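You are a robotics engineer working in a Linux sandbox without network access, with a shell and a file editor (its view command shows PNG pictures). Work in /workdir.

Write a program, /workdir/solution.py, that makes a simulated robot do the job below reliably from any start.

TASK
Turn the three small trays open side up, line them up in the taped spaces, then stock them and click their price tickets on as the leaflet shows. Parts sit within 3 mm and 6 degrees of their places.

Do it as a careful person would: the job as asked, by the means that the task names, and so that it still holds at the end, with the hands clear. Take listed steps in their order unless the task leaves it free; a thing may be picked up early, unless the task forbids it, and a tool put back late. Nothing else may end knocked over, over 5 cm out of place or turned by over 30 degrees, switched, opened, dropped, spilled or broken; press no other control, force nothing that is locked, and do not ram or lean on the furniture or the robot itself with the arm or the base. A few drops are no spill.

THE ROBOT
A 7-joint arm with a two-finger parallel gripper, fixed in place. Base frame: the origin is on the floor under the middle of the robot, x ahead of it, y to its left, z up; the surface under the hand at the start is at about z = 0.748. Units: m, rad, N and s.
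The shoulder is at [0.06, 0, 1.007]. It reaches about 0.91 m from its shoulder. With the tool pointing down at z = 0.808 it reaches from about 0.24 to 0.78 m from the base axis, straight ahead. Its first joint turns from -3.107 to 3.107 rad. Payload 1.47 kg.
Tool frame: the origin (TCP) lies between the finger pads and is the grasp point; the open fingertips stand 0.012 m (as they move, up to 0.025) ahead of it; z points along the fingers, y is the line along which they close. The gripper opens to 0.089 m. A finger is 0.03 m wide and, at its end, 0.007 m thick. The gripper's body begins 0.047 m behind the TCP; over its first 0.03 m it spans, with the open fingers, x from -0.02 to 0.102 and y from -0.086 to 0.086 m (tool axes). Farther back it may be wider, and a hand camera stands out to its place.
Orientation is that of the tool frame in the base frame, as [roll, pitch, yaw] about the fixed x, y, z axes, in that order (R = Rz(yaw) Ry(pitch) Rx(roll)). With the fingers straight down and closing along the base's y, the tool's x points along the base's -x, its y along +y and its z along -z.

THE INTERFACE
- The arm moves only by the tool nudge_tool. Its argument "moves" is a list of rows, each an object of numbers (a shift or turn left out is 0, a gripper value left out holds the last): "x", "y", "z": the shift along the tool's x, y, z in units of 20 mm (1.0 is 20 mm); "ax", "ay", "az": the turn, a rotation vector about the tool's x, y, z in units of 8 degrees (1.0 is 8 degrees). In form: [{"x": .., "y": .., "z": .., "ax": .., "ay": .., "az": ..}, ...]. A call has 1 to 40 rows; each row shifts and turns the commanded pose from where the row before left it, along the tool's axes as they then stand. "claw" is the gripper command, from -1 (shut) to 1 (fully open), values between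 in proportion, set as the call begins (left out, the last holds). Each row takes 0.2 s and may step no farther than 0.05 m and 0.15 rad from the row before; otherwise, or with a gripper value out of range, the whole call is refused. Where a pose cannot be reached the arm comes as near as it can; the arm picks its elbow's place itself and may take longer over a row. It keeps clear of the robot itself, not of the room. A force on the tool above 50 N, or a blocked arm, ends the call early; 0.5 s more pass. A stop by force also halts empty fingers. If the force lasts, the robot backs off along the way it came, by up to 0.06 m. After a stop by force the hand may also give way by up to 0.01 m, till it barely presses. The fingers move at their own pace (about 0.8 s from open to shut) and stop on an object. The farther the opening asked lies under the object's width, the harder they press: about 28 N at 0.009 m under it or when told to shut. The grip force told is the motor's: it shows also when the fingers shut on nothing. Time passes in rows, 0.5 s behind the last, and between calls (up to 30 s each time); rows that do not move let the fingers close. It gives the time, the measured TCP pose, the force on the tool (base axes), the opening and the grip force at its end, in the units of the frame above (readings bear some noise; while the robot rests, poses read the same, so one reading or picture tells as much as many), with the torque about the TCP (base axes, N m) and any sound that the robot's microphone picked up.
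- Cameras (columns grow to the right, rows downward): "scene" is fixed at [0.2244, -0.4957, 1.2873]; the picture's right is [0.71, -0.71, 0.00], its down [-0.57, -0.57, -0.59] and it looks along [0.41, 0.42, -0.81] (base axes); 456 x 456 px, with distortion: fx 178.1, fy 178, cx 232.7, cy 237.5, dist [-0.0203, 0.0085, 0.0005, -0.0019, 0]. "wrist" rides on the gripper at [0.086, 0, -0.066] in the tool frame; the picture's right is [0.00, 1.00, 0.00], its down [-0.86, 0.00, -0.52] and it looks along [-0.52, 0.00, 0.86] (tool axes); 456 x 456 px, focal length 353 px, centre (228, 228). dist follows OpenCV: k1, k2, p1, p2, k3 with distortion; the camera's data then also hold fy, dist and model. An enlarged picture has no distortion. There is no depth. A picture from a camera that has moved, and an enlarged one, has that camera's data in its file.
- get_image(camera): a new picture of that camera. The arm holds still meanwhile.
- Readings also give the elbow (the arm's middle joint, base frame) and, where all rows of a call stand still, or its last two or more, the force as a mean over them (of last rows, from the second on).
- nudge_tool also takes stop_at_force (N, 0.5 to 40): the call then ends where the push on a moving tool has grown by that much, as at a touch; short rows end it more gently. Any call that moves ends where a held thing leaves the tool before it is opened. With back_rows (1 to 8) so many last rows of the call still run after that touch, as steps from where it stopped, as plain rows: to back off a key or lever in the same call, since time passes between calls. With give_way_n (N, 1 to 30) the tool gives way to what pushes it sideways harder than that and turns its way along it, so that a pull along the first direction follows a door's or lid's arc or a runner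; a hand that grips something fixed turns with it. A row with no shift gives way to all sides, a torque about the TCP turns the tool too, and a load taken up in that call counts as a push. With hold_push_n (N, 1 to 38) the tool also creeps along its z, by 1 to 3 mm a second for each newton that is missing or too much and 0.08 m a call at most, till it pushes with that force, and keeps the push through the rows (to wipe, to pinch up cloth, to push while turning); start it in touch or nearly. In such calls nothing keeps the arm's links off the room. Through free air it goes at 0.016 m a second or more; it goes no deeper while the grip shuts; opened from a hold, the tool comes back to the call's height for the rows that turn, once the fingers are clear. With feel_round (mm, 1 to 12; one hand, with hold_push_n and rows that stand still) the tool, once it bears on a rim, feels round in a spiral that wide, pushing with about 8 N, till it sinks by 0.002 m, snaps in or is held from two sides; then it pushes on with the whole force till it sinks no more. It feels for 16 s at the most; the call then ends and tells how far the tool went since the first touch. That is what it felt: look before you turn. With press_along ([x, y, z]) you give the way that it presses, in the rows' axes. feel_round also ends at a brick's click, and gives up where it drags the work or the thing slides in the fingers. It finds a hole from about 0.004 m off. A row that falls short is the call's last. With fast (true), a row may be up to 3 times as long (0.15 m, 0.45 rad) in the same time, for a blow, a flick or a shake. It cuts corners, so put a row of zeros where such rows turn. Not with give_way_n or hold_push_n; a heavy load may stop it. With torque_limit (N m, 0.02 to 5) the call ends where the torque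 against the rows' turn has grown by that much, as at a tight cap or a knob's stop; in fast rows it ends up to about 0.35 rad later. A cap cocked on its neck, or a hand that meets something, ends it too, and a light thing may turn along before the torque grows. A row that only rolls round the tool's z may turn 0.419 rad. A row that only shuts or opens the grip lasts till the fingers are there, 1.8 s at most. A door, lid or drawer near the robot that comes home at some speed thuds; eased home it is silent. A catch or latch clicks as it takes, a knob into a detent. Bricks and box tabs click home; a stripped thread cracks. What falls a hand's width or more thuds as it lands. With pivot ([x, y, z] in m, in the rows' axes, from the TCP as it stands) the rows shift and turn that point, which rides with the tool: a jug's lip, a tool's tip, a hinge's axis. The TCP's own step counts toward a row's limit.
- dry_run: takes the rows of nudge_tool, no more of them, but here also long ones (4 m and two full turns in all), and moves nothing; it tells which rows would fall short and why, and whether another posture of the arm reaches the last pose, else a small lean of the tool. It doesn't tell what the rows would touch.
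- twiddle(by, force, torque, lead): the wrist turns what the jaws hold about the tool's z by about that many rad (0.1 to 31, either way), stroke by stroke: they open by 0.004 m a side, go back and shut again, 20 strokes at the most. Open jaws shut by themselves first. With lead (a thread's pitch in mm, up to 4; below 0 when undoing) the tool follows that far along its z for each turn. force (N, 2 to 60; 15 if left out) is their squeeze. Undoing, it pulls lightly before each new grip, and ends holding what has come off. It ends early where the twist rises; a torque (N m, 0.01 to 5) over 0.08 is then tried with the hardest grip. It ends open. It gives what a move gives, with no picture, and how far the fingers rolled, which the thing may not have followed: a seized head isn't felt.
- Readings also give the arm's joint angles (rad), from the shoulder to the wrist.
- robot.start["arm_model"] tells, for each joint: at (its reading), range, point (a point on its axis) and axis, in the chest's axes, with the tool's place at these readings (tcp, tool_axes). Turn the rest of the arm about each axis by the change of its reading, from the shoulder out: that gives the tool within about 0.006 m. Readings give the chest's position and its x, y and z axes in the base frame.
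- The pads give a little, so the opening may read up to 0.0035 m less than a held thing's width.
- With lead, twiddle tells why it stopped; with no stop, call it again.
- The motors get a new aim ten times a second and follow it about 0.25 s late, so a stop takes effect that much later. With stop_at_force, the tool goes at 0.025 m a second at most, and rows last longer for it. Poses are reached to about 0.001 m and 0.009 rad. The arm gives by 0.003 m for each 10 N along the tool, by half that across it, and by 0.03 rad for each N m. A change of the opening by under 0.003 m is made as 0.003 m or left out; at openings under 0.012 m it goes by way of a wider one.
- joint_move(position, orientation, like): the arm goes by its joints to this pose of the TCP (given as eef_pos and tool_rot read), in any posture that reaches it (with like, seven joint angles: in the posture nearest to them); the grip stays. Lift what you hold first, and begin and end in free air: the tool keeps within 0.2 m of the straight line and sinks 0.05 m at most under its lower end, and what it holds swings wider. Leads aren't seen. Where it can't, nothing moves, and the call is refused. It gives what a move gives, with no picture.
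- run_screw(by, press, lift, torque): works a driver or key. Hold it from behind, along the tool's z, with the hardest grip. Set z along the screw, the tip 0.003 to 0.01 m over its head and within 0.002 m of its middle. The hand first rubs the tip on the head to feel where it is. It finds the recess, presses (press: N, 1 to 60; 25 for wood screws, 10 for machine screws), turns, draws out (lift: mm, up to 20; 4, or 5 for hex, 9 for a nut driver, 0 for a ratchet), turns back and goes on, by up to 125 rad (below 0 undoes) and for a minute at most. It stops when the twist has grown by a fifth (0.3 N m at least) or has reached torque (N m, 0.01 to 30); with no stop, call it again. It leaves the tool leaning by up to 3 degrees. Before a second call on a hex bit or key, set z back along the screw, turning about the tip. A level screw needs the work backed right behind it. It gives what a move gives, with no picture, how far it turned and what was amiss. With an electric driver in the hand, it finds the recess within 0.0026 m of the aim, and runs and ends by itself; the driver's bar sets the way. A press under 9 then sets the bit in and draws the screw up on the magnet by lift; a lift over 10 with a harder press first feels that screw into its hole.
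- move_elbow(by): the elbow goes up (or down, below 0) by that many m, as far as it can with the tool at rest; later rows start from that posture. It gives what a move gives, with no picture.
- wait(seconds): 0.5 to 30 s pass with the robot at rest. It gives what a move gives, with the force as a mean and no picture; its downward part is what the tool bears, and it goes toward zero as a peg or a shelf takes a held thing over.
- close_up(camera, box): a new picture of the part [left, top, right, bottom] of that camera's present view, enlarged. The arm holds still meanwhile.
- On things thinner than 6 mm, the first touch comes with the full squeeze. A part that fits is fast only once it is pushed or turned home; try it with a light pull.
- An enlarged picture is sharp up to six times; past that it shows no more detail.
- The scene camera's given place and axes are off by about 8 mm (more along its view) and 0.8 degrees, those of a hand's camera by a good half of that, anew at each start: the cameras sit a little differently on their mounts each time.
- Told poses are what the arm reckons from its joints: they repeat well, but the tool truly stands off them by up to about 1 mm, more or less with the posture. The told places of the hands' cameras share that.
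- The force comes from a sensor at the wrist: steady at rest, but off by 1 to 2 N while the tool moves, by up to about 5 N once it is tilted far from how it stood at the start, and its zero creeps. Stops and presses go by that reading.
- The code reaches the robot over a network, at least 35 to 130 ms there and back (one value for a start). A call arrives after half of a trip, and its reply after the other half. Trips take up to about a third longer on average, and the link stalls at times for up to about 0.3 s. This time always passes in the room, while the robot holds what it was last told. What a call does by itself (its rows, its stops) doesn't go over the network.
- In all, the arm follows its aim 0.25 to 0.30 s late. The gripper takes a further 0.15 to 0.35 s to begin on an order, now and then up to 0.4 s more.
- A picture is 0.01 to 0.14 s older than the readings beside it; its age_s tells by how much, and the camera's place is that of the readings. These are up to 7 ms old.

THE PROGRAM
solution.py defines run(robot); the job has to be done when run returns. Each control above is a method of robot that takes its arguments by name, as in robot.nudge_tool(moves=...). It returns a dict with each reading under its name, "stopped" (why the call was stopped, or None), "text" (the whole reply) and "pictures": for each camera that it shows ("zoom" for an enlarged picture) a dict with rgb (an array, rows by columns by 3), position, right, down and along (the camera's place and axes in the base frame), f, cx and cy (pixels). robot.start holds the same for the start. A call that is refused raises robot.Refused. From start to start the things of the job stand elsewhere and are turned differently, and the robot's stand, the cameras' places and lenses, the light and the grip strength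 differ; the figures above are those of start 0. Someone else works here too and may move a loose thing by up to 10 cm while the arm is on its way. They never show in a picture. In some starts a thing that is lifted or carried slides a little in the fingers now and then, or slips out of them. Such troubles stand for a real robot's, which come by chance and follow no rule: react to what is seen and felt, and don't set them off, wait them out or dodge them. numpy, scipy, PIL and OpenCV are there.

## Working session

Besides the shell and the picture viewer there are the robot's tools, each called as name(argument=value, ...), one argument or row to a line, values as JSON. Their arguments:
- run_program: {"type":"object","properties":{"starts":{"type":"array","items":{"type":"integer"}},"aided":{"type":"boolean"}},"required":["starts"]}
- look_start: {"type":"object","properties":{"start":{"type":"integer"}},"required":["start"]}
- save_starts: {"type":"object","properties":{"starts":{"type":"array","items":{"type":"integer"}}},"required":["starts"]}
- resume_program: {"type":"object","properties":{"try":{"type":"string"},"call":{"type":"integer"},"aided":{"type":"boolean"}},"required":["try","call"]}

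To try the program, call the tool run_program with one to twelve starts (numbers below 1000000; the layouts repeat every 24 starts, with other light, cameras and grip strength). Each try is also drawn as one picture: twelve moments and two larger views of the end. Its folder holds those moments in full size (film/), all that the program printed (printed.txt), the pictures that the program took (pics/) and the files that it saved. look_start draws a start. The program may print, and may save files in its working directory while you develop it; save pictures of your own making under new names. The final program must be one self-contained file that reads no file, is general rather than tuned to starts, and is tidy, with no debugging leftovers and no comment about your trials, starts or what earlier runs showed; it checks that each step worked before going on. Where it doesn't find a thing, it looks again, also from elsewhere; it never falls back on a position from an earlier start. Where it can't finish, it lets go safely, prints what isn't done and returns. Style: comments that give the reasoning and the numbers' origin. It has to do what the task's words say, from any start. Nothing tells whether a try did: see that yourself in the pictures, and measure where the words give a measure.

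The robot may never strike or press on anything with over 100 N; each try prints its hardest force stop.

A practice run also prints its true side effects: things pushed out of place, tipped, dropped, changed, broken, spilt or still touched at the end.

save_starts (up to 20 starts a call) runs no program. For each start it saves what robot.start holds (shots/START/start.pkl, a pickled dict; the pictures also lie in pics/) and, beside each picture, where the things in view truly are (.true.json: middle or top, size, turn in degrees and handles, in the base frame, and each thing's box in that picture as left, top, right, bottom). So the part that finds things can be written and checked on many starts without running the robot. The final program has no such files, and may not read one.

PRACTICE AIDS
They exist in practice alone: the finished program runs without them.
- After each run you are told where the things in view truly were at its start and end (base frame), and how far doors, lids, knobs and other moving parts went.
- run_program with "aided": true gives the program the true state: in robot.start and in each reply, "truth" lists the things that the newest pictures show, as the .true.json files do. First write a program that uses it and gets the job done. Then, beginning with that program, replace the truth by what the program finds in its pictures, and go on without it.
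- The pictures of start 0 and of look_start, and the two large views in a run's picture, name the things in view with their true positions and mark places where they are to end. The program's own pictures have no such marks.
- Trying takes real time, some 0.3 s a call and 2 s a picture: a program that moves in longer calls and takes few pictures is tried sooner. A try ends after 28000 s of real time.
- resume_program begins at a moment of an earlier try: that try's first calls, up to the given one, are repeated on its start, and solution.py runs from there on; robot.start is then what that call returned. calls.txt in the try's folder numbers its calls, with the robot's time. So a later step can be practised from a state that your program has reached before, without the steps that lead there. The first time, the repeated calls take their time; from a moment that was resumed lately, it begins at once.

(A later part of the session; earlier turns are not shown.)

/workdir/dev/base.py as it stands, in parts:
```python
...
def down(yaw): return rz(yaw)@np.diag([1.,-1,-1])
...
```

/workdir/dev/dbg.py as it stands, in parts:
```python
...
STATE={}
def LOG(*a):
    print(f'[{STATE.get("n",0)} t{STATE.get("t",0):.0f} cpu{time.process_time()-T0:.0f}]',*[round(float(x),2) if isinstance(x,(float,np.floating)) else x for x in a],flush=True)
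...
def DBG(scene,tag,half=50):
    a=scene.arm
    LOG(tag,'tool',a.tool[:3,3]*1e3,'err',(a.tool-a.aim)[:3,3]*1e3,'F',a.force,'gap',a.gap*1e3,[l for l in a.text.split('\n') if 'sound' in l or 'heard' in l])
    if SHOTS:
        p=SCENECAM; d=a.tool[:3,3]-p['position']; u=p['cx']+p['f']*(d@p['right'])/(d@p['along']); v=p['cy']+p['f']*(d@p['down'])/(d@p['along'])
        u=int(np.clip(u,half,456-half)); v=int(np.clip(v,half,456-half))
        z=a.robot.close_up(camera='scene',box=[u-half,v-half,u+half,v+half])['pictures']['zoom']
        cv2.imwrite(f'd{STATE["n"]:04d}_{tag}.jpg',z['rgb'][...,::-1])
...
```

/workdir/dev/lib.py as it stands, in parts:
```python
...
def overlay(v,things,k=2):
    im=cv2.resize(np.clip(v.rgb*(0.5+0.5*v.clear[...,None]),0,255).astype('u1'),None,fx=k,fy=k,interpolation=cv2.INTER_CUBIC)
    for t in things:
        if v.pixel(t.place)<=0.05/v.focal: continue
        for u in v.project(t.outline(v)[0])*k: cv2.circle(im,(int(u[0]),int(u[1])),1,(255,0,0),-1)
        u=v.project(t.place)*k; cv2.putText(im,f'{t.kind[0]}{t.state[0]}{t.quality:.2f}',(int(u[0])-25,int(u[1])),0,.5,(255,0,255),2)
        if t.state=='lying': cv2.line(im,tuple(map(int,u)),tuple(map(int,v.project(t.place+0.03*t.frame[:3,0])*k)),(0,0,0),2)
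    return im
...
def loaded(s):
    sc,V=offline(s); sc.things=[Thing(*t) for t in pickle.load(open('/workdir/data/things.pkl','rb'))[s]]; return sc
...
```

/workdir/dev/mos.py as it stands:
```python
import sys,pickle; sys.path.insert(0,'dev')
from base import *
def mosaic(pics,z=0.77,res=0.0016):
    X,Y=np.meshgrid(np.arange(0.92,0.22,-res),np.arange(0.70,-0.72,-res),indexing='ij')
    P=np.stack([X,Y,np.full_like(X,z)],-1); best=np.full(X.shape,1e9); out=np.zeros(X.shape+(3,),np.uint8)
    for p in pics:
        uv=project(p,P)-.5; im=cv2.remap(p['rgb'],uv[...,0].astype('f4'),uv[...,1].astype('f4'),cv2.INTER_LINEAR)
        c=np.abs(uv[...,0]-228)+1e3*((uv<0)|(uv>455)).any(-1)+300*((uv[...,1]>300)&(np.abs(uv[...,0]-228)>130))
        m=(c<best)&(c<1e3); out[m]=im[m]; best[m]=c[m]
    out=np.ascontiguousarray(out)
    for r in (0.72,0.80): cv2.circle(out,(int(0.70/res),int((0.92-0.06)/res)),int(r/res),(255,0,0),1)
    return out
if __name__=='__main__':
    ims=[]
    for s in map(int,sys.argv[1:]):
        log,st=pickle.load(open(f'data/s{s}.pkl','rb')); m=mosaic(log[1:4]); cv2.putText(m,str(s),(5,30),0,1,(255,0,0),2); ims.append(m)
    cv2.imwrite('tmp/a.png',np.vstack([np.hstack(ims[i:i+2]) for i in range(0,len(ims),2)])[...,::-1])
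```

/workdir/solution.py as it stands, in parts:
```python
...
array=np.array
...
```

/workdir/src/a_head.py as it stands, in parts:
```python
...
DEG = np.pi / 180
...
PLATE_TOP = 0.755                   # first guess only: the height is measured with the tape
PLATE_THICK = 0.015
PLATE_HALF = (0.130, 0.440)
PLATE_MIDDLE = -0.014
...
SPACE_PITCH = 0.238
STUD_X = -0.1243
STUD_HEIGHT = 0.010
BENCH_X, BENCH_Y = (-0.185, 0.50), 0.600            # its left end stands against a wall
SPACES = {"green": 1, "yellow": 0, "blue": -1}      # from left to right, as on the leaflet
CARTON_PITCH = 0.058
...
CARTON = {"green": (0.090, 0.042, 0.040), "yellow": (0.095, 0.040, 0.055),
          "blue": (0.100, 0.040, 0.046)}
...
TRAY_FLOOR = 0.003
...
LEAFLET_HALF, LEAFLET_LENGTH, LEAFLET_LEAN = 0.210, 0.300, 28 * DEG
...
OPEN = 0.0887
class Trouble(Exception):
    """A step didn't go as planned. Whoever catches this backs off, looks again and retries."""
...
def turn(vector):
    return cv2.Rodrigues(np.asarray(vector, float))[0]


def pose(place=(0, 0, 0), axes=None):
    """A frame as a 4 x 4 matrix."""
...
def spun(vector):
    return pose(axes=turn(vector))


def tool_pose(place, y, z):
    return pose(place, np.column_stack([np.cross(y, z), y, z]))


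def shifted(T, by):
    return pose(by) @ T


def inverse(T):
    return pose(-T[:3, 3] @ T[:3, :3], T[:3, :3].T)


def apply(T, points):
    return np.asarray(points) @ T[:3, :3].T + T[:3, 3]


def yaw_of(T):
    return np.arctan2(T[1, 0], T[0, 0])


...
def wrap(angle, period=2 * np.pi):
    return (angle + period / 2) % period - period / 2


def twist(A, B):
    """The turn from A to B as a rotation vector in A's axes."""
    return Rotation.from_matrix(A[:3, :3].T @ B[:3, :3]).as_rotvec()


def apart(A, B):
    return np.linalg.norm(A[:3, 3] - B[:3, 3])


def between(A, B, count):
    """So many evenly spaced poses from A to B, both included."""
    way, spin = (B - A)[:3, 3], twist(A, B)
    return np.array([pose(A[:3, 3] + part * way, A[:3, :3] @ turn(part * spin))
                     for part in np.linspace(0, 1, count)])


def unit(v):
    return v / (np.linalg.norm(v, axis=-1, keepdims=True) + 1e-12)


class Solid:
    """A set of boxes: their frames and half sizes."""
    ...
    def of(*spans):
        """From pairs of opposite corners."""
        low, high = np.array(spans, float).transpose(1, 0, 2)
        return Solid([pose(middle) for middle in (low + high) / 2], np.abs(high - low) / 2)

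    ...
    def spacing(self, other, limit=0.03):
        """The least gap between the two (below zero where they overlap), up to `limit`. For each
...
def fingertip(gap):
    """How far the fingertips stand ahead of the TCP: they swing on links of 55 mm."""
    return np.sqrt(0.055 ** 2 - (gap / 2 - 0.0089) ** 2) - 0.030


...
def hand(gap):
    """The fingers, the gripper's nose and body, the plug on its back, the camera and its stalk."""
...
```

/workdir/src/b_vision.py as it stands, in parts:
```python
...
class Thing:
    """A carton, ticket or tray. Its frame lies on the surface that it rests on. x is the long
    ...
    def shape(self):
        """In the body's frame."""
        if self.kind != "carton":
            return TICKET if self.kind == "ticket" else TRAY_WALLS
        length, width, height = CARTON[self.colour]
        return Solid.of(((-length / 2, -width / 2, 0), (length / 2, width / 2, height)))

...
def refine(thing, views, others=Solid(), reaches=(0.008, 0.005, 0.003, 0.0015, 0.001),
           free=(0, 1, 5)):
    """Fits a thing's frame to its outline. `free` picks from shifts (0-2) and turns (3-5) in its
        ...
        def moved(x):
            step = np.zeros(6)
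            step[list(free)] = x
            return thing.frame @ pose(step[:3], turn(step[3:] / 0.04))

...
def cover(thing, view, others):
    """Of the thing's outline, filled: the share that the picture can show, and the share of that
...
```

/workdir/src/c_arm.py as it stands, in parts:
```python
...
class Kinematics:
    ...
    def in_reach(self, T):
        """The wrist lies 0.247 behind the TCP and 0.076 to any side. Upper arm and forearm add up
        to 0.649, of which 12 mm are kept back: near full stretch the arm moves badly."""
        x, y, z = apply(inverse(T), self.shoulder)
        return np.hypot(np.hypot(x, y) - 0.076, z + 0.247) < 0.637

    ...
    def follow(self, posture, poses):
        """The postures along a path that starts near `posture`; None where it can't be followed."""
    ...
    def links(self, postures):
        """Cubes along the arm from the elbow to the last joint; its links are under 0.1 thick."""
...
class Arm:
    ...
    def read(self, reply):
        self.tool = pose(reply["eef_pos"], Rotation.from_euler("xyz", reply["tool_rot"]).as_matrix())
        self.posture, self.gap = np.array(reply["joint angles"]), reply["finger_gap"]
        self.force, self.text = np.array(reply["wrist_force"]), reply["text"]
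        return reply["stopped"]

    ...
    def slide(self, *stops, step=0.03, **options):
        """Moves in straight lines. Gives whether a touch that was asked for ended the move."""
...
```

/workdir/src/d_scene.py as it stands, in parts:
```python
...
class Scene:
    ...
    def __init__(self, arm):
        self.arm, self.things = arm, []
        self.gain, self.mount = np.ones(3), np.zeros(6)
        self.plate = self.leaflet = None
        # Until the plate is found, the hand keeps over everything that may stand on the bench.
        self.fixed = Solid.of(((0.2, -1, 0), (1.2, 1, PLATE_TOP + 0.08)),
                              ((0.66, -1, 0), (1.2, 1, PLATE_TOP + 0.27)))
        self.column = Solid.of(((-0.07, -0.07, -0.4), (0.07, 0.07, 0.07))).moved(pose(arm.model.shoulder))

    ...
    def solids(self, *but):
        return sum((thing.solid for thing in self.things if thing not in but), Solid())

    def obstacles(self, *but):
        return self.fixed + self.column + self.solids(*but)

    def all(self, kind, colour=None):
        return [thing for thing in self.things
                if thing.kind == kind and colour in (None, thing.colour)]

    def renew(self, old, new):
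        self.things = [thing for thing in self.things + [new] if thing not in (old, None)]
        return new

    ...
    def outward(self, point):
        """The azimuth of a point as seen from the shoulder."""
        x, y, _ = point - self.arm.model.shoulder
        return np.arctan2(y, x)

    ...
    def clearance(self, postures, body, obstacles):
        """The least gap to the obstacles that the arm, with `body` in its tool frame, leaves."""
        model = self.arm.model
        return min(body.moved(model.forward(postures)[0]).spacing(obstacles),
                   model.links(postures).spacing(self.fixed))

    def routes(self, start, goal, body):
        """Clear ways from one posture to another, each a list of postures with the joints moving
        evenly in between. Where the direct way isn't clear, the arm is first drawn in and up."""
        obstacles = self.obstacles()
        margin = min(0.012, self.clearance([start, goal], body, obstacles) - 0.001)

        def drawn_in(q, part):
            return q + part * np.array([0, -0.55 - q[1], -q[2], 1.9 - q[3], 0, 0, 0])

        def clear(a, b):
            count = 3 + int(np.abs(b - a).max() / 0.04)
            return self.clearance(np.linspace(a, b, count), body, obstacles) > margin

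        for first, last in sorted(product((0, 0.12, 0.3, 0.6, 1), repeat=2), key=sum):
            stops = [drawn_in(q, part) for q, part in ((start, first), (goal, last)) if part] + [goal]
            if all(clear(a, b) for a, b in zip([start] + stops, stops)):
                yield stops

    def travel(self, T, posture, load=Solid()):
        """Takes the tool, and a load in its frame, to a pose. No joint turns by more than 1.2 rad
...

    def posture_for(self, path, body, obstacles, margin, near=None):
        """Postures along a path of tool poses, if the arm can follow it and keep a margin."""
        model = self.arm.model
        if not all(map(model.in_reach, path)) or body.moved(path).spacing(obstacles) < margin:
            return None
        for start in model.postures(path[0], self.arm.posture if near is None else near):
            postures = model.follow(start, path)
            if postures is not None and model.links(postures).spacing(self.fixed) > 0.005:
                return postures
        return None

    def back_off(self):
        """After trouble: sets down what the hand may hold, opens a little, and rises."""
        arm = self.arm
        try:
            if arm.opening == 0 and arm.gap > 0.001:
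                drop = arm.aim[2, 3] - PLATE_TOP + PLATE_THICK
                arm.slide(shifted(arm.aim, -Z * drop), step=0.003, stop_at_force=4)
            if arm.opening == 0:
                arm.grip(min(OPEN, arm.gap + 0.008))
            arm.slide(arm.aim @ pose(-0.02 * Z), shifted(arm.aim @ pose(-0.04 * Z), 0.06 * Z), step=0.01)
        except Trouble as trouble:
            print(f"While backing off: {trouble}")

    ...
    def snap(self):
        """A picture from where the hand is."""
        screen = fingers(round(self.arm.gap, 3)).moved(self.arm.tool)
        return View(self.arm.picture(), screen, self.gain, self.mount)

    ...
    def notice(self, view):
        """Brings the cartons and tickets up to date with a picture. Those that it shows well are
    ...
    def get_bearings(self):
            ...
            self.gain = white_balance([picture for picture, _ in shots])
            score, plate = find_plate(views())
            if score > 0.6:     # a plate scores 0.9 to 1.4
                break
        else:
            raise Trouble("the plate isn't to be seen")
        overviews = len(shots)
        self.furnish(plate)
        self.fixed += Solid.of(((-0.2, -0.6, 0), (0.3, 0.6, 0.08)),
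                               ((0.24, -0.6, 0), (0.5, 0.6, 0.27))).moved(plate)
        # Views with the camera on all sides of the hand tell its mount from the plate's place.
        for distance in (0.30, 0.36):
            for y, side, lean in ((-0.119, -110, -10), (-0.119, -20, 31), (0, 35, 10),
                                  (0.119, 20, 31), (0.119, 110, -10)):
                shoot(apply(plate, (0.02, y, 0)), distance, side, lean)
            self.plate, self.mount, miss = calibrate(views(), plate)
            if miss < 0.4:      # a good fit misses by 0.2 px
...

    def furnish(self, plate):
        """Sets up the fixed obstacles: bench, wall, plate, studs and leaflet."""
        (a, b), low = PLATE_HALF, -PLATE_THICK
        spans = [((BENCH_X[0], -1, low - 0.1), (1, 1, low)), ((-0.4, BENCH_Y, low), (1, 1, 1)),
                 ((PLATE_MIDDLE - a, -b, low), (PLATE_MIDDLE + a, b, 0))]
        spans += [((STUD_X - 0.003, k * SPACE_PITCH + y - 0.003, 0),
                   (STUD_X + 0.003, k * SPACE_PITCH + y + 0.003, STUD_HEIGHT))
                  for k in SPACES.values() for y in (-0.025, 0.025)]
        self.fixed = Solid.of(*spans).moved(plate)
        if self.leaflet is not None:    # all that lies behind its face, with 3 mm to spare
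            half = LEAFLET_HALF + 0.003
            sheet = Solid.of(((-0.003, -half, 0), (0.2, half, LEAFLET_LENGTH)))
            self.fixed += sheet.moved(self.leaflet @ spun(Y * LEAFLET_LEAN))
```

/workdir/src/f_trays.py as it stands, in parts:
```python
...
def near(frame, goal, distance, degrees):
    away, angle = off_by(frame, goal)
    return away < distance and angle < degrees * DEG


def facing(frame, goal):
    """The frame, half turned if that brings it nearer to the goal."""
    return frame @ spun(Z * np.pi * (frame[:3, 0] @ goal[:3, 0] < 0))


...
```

```bash
cd /workdir && python - <<'E'
s=open('src/d_scene.py').read()
s=s.replace('''        self.fixed = Solid.of(((0.2, -1, 0), (1.2, 1, PLATE_TOP + 0.08)),
                              ((0.66, -1, 0), (1.2, 1, PLATE_TOP + 0.27)))
''','''        self.ground = Solid.of(((0.2, -1, 0), (1.2, 1, PLATE_TOP + 0.08)))
        self.walls = Solid.of(((0.66, -1, 0), (1.2, 1, PLATE_TOP + 0.27)))
''')
s=s.replace('''    def obstacles(self, *but):
        return self.fixed + self.column + self.solids(*but)
''','''    def obstacles(self, *but):
        return self.ground + self.walls + self.column + self.solids(*but)
''')
s=s.replace('''                   model.links(postures).spacing(self.fixed))

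    def routes(self, start, goal, body):''','''                   model.links(postures).spacing(self.ground + self.walls))

    def routes(self, start, goal, body, *but):''')
s=s.replace('''        obstacles = self.obstacles()
        margin = min(0.012''','''        obstacles = self.obstacles(*but)
        margin = min(0.012''')
old=s[s.index('    def posture_for('):s.index('    def back_off(')]
s=s.replace(old,'''    def postures_along(self, path, near=None):
        """Postures along a path of tool poses; None if the arm can't follow it."""
        model = self.arm.model
        for start in model.postures(path[0], self.arm.posture if near is None else near):
            postures = model.follow(start, path)
            if postures is not None and model.links(postures).spacing(self.ground + self.walls) > 0.005:
                return postures
        return None

    def posture_for(self, path, body, obstacles, margin):
        """The same, if `body` (in the tool frame) also keeps a margin to the obstacles."""
        if all(map(self.arm.model.in_reach, path)) and body.moved(path).spacing(obstacles) > margin:
            return self.postures_along(path)
        return None

''')
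s=s.replace('self.fixed += Solid.of(((-0.2, -0.6, 0)','self.walls += Solid.of(((-0.2, -0.6, 0)')
old=s[s.index('    def furnish('):]
s=s.replace(old,'''    def furnish(self, plate):
        """Sets up the fixed obstacles: bench, plate and studs; wall and leaflet."""
        (a, b), low = PLATE_HALF, -PLATE_THICK
        spans = [((BENCH_X[0], -1, low - 0.1), (1, 1, low)),
                 ((PLATE_MIDDLE - a, -b, low), (PLATE_MIDDLE + a, b, 0))]
        spans += [((STUD_X - 0.003, k * SPACE_PITCH + y - 0.003, 0),
                   (STUD_X + 0.003, k * SPACE_PITCH + y + 0.003, STUD_HEIGHT))
                  for k in SPACES.values() for y in (-0.025, 0.025)]
        self.ground = Solid.of(*spans).moved(plate)
        self.walls = Solid.of(((-0.4, BENCH_Y, low), (1, 1, 1))).moved(plate)
        if self.leaflet is not None:    # all that lies behind its face, with 3 mm to spare
            half = LEAFLET_HALF + 0.003
            sheet = Solid.of(((-0.003, -half, 0), (0.2, half, LEAFLET_LENGTH)))
            self.walls += sheet.moved(self.leaflet @ spun(Y * LEAFLET_LEAN))

''')
open('src/d_scene.py','w').write(s)
E
grep -n "fixed" src/*.py
cat > src/e_plan.py <<'E'

# ------------------------------------------------------------------------ taking and putting

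LIFT = 0.085        # takes a thing from the bench 10 mm over the trays' handles


@dataclass(eq=False)
class Grip:
    """A way to take a thing: tool poses in its body's frame. The fingers shut at `tool`. If they
    meet the faces askew, the thing turns; `held` is where the tool is once it hangs in the hand."""
    cost: float
    width: float
    tool: np.ndarray
    held: np.ndarray


@dataclass(eq=False)
class Goal:
    """Where a thing is to rest, and its body's frame as the fingers let go."""
    cost: float
    thing: Thing
    body: np.ndarray


@dataclass(eq=False)
class Reach:
    """One end of a move: the hand's way down, its opening, and what the tightness there costs."""
    path: np.ndarray
    opening: float
    cost: float
    postures: np.ndarray = None


@dataclass(eq=False)
class Move:
    cost: float
    thing: Thing
    grip: Grip
    goal: Goal
    take: Reach
    put: Reach


def pinch(cost, width, tip, y, z):
    """The grips, with the camera on either side, that have the fingertips' middle at `tip`."""
    tools = [tool_pose(tip - z * fingertip(width), side * y, z) for side in (1, -1)]
    return [Grip(cost, width, T, T) for T in tools]


def way_down(T):
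    """From above to a tool pose, in the plane of the pads."""
    return between(shifted(T, LIFT * unit(Z - T[2, 1] * T[:3, 1])), T, 6)


def reach_for(scene, thing, body, T, width):
    """The way down to a tool pose at a thing whose body's frame is `body`, with the opening that
    leaves the most room; None if there is no room. Gaps under 6 mm cost, but not those to the
    ground, whose height is known to a millimetre."""
    path = way_down(T)
    if not (scene.arm.model.in_reach(T) and scene.arm.model.in_reach(path[0])):
        return None
    others, own = scene.walls + scene.column + scene.solids(thing), thing.shape.moved(body)
    shut = hand(width).moved(T)
    if shut.spacing(scene.ground) < 0.0005 or own.spacing(others) < -0.004:
        return None
    most, rooms = shut.spacing(others, 0.006), []
    for side in (0.012, 0.0065, 0.004, 0.002):
        opening = round(min(width + 2 * side, OPEN), 4)
        swept = hand(opening).moved(path)
        if most > 0 and swept.spacing(scene.ground) > 0.0005:
            rooms.append((min(most, swept.spacing(others + own, 0.006)), opening))
            if rooms[-1][0] == most:
                break
    room, opening = max(rooms, default=(0, 0))
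    return Reach(path, opening, (0.006 - room) / 0.002) if room > 0.0005 else None


def taking(scene, thing, grip):
    """The hand's way to a grip, with the arm's postures, or None."""
    take = reach_for(scene, thing, thing.body, thing.body @ grip.tool, grip.width)
    if take:
        take.postures = scene.postures_along(take.path)
    return take if take and take.postures is not None else None


def load_of(thing, grip):
    return thing.shape.moved(inverse(grip.held))


def plan_move(scene, thing, grips, goals, wanted=lambda goal: True):
    """The cheapest move of a thing by one of the grips to one of the goals, or None. A goal has to
    be `wanted` too, which is asked last because it may take long."""
    best, goals, wanted = None, sorted(goals, key=lambda goal: goal.cost), lru_cache(None)(wanted)
    for grip in sorted(grips, key=lambda grip: grip.cost):
        if not goals or best and grip.cost + goals[0].cost >= best.cost:
            break
        take = taking(scene, thing, grip)
        for goal in goals if take else []:
            cost = grip.cost + take.cost + goal.cost
            if best and cost >= best.cost:
                break
            put = reach_for(scene, thing, goal.body, goal.body @ grip.held, grip.width)
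            if not put or best and cost + put.cost >= best.cost or not wanted(goal):
                continue
            put.postures = scene.postures_along(put.path, take.postures[0])
            body = hand(grip.width) + load_of(thing, grip)
            if put.postures is not None and next(
                    scene.routes(take.postures[0], put.postures[0], body, thing), None):
                best = Move(cost + put.cost, thing, grip, goal, take, put)
    return best


def free_goals(scene, thing, state):
    """Goals on the bench behind the plate and beside its ends. Those with much room round them,
    near the thing, and 0.55 m from the shoulder (where the hand can lean any way) are cheapest."""
    spots = [(x, y) for x in (0.17, 0.205) for y in np.arange(-0.52, 0.53, 0.04)]
    spots += [(x, y) for x in np.arange(-0.11, 0.14, 0.04) for y in (-0.51, 0.51)]
    others, patch = scene.walls + scene.solids(thing), Solid.of(((-0.04, -0.04, 0), (0.04, 0.04, 0.05)))
    goals = []
    for x, y in spots:
        spot = scene.plate @ pose((x, y, -PLATE_THICK))
        room, place = patch.moved(spot).spacing(others, 0.04), spot[:3, 3]
        if room > 0.015:
            radius = np.linalg.norm((place - scene.arm.model.shoulder)[:2])
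            cost = 30 * (0.04 - room) + 3 * apart(spot, thing.frame) + 8 * abs(radius - 0.55)
            for degrees in range(0, 360, 30):
                resting = replace(thing, state=state, frame=spot @ spun(Z * degrees * DEG))
                goals.append(Goal(cost, resting, resting.body))
    return goals


def holds(arm, width):
    """Whether the fingers are shut on something that wide. The pads give by up to 3.5 mm."""
    return max(width - 0.0045, 0.001) < arm.gap < width + 0.003


def take(scene, move):
    """Takes the thing and lifts it. A last picture from right above it corrects the aim."""
    arm, thing, grip = scene.arm, move.thing, move.grip
    scene.travel(move.take.path[0], move.take.postures[0])
    arm.grip(move.take.opening)
    view, others = scene.snap(), scene.solids(thing)
    fit = refine(thing, [view], others, reaches=(0.003, 0.0015, 0.001))
    LOG('hover', fit.quality, cover(fit, view, others), (inverse(thing.frame) @ fit.frame)[:2, 3] * 1e3, wrap(yaw_of(fit.frame) - yaw_of(thing.frame)) / DEG); SHOW(scene, view, [fit], 'hover')
    if fit.quality < 0.55 or cover(fit, view, others)[1] < 0.3 or not near(fit.frame, thing.frame, 0.005, 6):
        scene.notice(view)
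        raise Trouble(f"the {thing.colour} {thing.kind} isn't where it was")
    thing = scene.renew(thing, fit if fit.quality > 0.75 else thing)
    path = way_down(thing.body @ grip.tool)
    arm.slide(path[1])
    if arm.slide(path[-1], step=0.004, stop_at_force=5) and apart(arm.tool, path[-1]) > 0.003:
        raise Trouble(f"the fingers met something at the {thing.colour} {thing.kind}")
    arm.grip(0)
    DBG(scene, 'shut')
    if not 0.5 * grip.width < arm.gap < grip.width + 0.012:
        raise Trouble(f"the fingers missed the {thing.colour} {thing.kind}")
    scene.renew(thing, None)
    arm.slide(path[-2], step=0.005)
    arm.slide(path[0], step=0.015)
    DBG(scene, 'lifted')
    if not holds(arm, grip.width):
        raise Trouble(f"the {thing.colour} {thing.kind} isn't held well")
    return thing


def in_hand(scene, thing, held):
    """Where the tool is in a held thing's body frame, as a picture shows it: the thing may have
    slid along the pads or turned between them. Gives `held` if the picture isn't clear."""
    arm, view = scene.arm, scene.snap()
    across = int(np.abs(held[:3, 1]).argmax())
    free = [axis for axis in range(3) if axis != across] + [3 + across]
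    hanging = replace(thing, state="up", frame=arm.tool @ inverse(held))
    fits = [refine(hanging, [view], reaches=reaches, free=free)
            for reaches in ((0.003, 0.0015, 0.001), (0.014, 0.008, 0.005, 0.003, 0.0015, 0.001))]
    fit = max(fits, key=lambda fit: fit.quality)
    LOG('in hand', [f.quality for f in fits], (inverse(hanging.frame) @ fit.frame)[:3, 3] * 1e3, twist(hanging.frame, fit.frame) / DEG); SHOW(scene, view, [fit], 'hand')
    return inverse(fit.frame) @ arm.tool if fit.quality > 0.7 else held


def bring(scene, move, body, reach):
    """Carries the held thing over a place, and gives the tool's way down that puts it there."""
    arm, grip = scene.arm, move.grip
    scene.travel(reach.path[0], reach.postures[0], load_of(move.thing, grip))
    if not holds(arm, grip.width):
        raise Trouble(f"the {move.thing.colour} {move.thing.kind} has slipped")
    return way_down(body @ in_hand(scene, move.thing, grip.held))


def put(scene, move):
    """Sets the held thing down. It is let go 0.5 mm over its place: pressing it on would push it
    aside, as the arm gives askew."""
    arm = scene.arm
    path = bring(scene, move, shifted(move.goal.body, 0.0005 * Z), move.put)
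    arm.slide(path[0], path[1])
    if arm.slide(path[-2], step=0.005, stop_at_force=5) or (
            arm.slide(path[-1], step=0.002, stop_at_force=3) and apart(arm.tool, path[-1]) > 0.006):
        raise Trouble(f"the {move.thing.colour} {move.thing.kind} met something over its place")
    DBG(scene, 'put')
    arm.grip(move.put.opening)
    scene.renew(None, move.goal.thing)
    arm.slide(path[-2], step=0.006)
    arm.slide(path[0], step=0.02)


def carry(scene, move, finish=put):
    """Makes a move. If it fails with the thing still in the hand, that goes back where it was."""
    arm = scene.arm
    LOG('MOVE', move.thing.kind, move.thing.colour, move.thing.state, '->', move.goal.thing.state, 'cost', move.cost, 'grip', move.grip.cost, 'tilt', np.arccos(-move.take.path[-1][2, 2]) / DEG, np.arccos(-move.put.path[-1][2, 2]) / DEG, 'open', move.take.opening * 1e3, move.put.opening * 1e3, 'rooms', move.take.cost, move.put.cost, 'to', apply(inverse(scene.plate), move.goal.thing.place) * 1e3)
    thing = take(scene, move)
    try:
        finish(scene, move)
    except Trouble:
        if arm.opening == 0 and holds(arm, move.grip.width):
            arm.slide(shifted(arm.aim, Z * max(0.005, move.put.path[0][2, 3] - arm.aim[2, 3])), step=0.01)
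            back = Goal(0, thing, move.take.path[-1] @ inverse(move.grip.held))
            put(scene, replace(move, goal=back, put=move.take))
        raise

E
cat > src/g_cartons.py <<'E'

# --------------------------------------------------------------------------------- the cartons

def carton_grips(carton):
    """Across the carton from above, 20 mm deep, or with the thin fingertips alone where it is
    tight. For far cartons the hand tilts along them; last of all it rolls across them."""
    _, width, height = CARTON[carton.colour]
    grips = []
    for tilt, along, depth in product((0, 12, -12, 24, -24, 36, -36), (0, 0.018, -0.018), (0.020, 0.009)):
        z = turn(Y * tilt * DEG) @ -Z
        middle = np.array([along, 0, height - depth / 2])       # of the pads' hold
        cost = abs(tilt) / 24 + 2 * bool(along) + 3 * (depth < 0.01)
        for grip in pinch(cost, width, middle + z * depth / 2 / -z[2], Y, z):
            for roll in (0, 8, -8, 16, -16, 22, -22) if depth > 0.01 else (0,):
                askew = pose(middle) @ spun(X * roll * DEG) @ pose(-middle)
                grips.append(replace(grip, cost=cost + abs(roll) / 3, tool=askew @ grip.tool))
    return grips


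def slot(scene, colour, number):
    """A carton's place in its tray: halfway between where the tray is and where it should be."""
    tray, space = scene.all("tray", colour)[0], scene.space(colour)
    return between(facing(tray.frame, space), space, 3)[1] @ pose((0, number * CARTON_PITCH, TRAY_FLOOR))


def slot_goals(carton, frame):
    frames = [frame, frame @ spun(Z * np.pi)]
    return [Goal(0, replace(carton, frame=frame), frame) for frame in frames]

E
cat >> dev/dbg.py <<'E'
def SHOW(scene,view,things,tag):
    cv2.imwrite(f's{STATE["n"]:04d}_{tag}.jpg',overlay(view,things)[...,::-1],[cv2.IMWRITE_JPEG_QUALITY,85])
E
cat > dev/q8.py <<'E'
exec(open('dev/lib.py').read())
for s in eval(sys.argv[1]):
    sc=loaded(s); t0=time.time()
    for c in SPACES: sc.renew(sc.all('tray',c)[0],Thing('tray',c,'up',sc.space(c)))
    out=[]
    for c in SPACES:
        loose=sc.all('carton',c)
        for k in (0,1,-1):
            moves=[plan_move(sc,t,carton_grips(t),slot_goals(t,slot(sc,c,k))) for t in loose]
            moves=[m for m in moves if m]
            if not moves: out.append(f'{c[0]}:NONE r={[round(float(np.hypot(t.place[0]-.06,t.place[1])),3) for t in loose]}'); continue
            m=min(moves,key=lambda m:m.cost); loose.remove(m.thing); sc.renew(m.thing,m.goal.thing)
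            roll=np.arcsin(abs(m.take.path[-1][2,1]))/DEG
            out.append(f'{c[0]}:{m.grip.cost:.1f}/{m.take.cost:.1f}/{m.put.cost:.1f}'+(f'/R{roll:.0f}' if roll>1 else ''))
    print(s,' '.join(out),round(time.time()-t0,1),flush=True)
E
python dev/q8.py "range(20)"
```

```text
src/b_vision.py:168:        """The frame that is fixed in the thing: the same as `frame` while it stands up."""
src/d_scene.py:272:        """Sets up the fixed obstacles: bench, plate and studs; wall and leaflet."""
0 g:0.0/0.0/0.0 g:0.0/1.7/2.3 g:0.0/0.0/2.3 y:0.0/0.0/0.0 y:0.0/0.0/2.0 y:3.0/0.0/2.0 b:0.0/0.0/0.0 b:0.0/0.0/2.0 b:0.5/0.0/2.0 2.6
1 g:0.0/0.0/0.0 g:0.0/0.0/2.3 g:0.0/0.0/2.3 y:0.0/0.0/0.0 y:0.0/0.0/2.0 y:0.0/0.0/2.0 b:0.0/0.0/0.0 b:0.0/0.0/2.0 b:0.5/0.0/2.0 1.8
2 g:0.0/0.0/0.0 g:0.0/0.0/2.2 g:5.3/0.0/2.2/R16 y:0.0/0.0/0.0 y:0.0/0.0/2.0 y:0.0/0.0/2.0 b:0.0/0.0/0.0 b:0.0/0.0/2.0 b:5.3/0.0/2.0/R16 2.1
3 g:0.0/0.0/0.0 g:0.0/0.6/2.2 g:0.0/1.0/2.2 y:0.0/0.0/0.0 y:0.0/0.0/2.0 y:0.0/0.0/2.0 b:0.0/0.0/0.0 b:0.0/0.0/2.0 b:0.5/0.0/2.0 2.5
4 g:0.0/0.0/0.0 g:0.0/0.0/2.3 g:0.0/1.0/2.3 y:0.0/0.0/0.0 y:0.0/0.0/2.0 y:0.0/0.0/2.0 b:0.0/0.0/0.0 b:1.0/0.0/2.0 b:3.7/0.0/2.0/R8 2.7
5 g:0.0/0.0/0.0 g:0.0/0.0/2.3 g:0.0/0.0/2.2 y:0.0/0.0/0.0 y:0.0/0.0/2.0 y:0.0/0.0/2.0 b:0.0/0.0/0.0 b:0.0/0.0/2.0 b:0.0/0.0/2.0 2.0
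6 g:0.0/0.0/0.0 g:0.0/0.0/2.3 g:0.0/1.0/2.3 y:0.0/0.0/0.0 y:0.0/0.0/2.0 y:0.0/0.0/2.0 b:0.0/0.0/0.0 b:0.0/0.0/2.0 b:0.5/0.0/2.0 2.3
7 g:0.0/0.2/0.0 g:0.0/0.0/2.2 g:0.0/0.9/2.3 y:0.0/0.0/0.0 y:0.0/0.0/2.0 y:0.0/0.0/2.0 b:0.0/0.0/0.0 b:0.0/0.0/2.0 b:0.5/0.0/2.0 2.3
8 g:0.0/0.0/0.0 g:0.0/0.4/2.2 g:0.0/0.0/2.2 y:0.0/0.0/0.0 y:0.0/2.0/2.0 y:0.0/0.0/2.0 b:0.0/0.0/0.0 b:0.0/0.0/2.0 b:1.0/0.0/2.0 3.0
9 g:0.0/0.0/0.0 g:0.0/0.4/2.3 g:0.5/0.4/2.2 y:0.0/0.0/0.0 y:0.0/0.0/2.0 y:0.0/0.0/2.0 b:0.0/0.0/0.0 b:0.0/0.0/2.0 b:1.0/0.0/2.0 2.7
10 g:0.0/0.0/0.0 g:0.0/0.0/2.2 g:0.0/0.0/2.2 y:0.0/0.0/0.0 y:0.0/0.0/2.0 y:1.0/0.0/2.0 b:0.0/0.0/0.0 b:0.0/0.0/2.0 b:0.5/0.0/2.0 1.8
11 g:0.0/1.0/0.0 g:0.0/2.0/2.3 g:3.0/1.0/2.3 y:0.0/0.0/0.0 y:0.0/0.0/2.0 y:0.0/0.0/2.0 b:0.0/0.0/0.0 b:1.0/0.0/2.0 b:1.0/0.0/2.0 3.3
12 g:0.0/0.0/0.0 g:0.0/0.0/2.3 g:0.0/0.2/2.2 y:0.0/0.0/0.0 y:0.0/0.0/2.0 y:0.0/0.0/2.0 b:0.0/0.0/0.0 b:0.0/0.0/2.0 b:0.5/0.0/2.0 1.7
13 g:0.0/0.0/0.0 g:0.0/0.0/2.2 g:3.0/1.0/2.3 y:0.0/0.0/0.0 y:0.0/0.0/2.0 y:1.0/0.0/2.0 b:0.0/0.0/0.0 b:0.0/0.0/2.0 b:3.0/0.0/2.0 3.5
14 g:0.0/0.0/0.0 g:0.0/0.0/2.3 g:0.0/0.1/2.2 y:0.0/0.0/0.0 y:0.0/0.0/2.0 y:7.3/0.0/2.0/R22 b:0.0/0.0/0.0 b:0.0/0.0/2.0 b:2.5/0.0/2.0 2.1
15 g:0.0/0.0/0.0 g:0.0/0.0/2.3 g:0.0/0.0/2.3 y:0.0/0.0/0.0 y:0.0/0.0/2.0 y:3.2/0.0/2.0/R8 b:0.0/0.0/0.0 b:0.0/0.0/2.0 b:0.5/0.0/2.0 2.3
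16 g:0.0/0.0/0.0 g:0.0/0.0/2.2 g:0.0/0.0/2.2 y:0.0/0.0/0.0 y:0.0/0.0/2.0 y:0.0/0.0/2.0 b:0.5/0.0/0.0 b:1.0/0.0/2.0 b:NONE r=[0.872] 1.7
17 g:0.0/1.0/0.0 g:0.0/1.6/2.2 g:0.0/0.0/2.3 y:0.0/0.0/0.0 y:0.0/0.0/2.0 y:3.2/0.0/2.0/R8 b:0.0/0.0/0.0 b:0.0/0.0/2.0 b:0.5/0.0/2.0 2.5
18 g:0.0/0.0/0.0 g:0.0/0.0/2.3 g:0.0/0.0/2.3 y:0.0/0.0/0.0 y:0.0/1.0/2.0 y:0.0/0.0/2.0 b:0.0/0.0/0.0 b:0.5/0.0/2.0 b:5.8/0.0/2.0/R16 2.1
19 g:0.0/0.0/0.0 g:0.0/0.0/2.2 g:0.0/1.0/2.2 y:0.0/0.0/0.0 y:0.0/0.0/2.0 y:0.0/0.0/2.0 b:0.0/0.0/0.0 b:0.0/0.0/2.0 b:0.5/0.0/2.0 2.4
```

```bash
cd /workdir && python dev/mos.py 16 2 14 18 && python - <<'E'
exec(open('dev/lib.py').read())
for s in (16,2,14,18):
    sc=loaded(s)
    print(s,sc.plate[:3,3])
    for t in sc.things:
        if t.kind!='tray':
            r=np.hypot(t.place[0]-.06,t.place[1]); 
            if r>0.72: print('  ',t.kind,t.colour,t.place*1e3,round(r,3),'rel yaw',round(wrap(yaw_of(t.frame)-sc.outward(t.place),np.pi)/DEG))
E
```

```text
16 [0.4  0.2  0.75]
   carton blue [720.22 569.2  739.78] 0.872 rel yaw 49
   carton blue [580.77 563.59 739.78] 0.767 rel yaw 11
2 [ 0.4  -0.    0.75]
   carton blue [624.25 504.23 739.56] 0.757 rel yaw -90
   carton green [731.34 359.5  739.56] 0.762 rel yaw -83
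   ticket blue [ 711.76 -318.01  739.56] 0.725 rel yaw 42
14 [ 0.4  -0.11  0.75]
   carton blue [684.85 390.39 739.8 ] 0.737 rel yaw -57
   carton yellow [ 732.28 -398.61  739.8 ] 0.782 rel yaw -82
   ticket green [ 533.44 -563.19  739.8 ] 0.736 rel yaw -6
18 [ 0.5  -0.06  0.75]
   carton blue [695.55 470.05 739.98] 0.79 rel yaw 66
   carton blue [739.37 284.51 739.98] 0.737 rel yaw -34
   ticket blue [ 819.15 -406.57  739.98] 0.861 rel yaw 35
   ticket yellow [ 653.65 -420.66  739.98] 0.728 rel yaw 28
```

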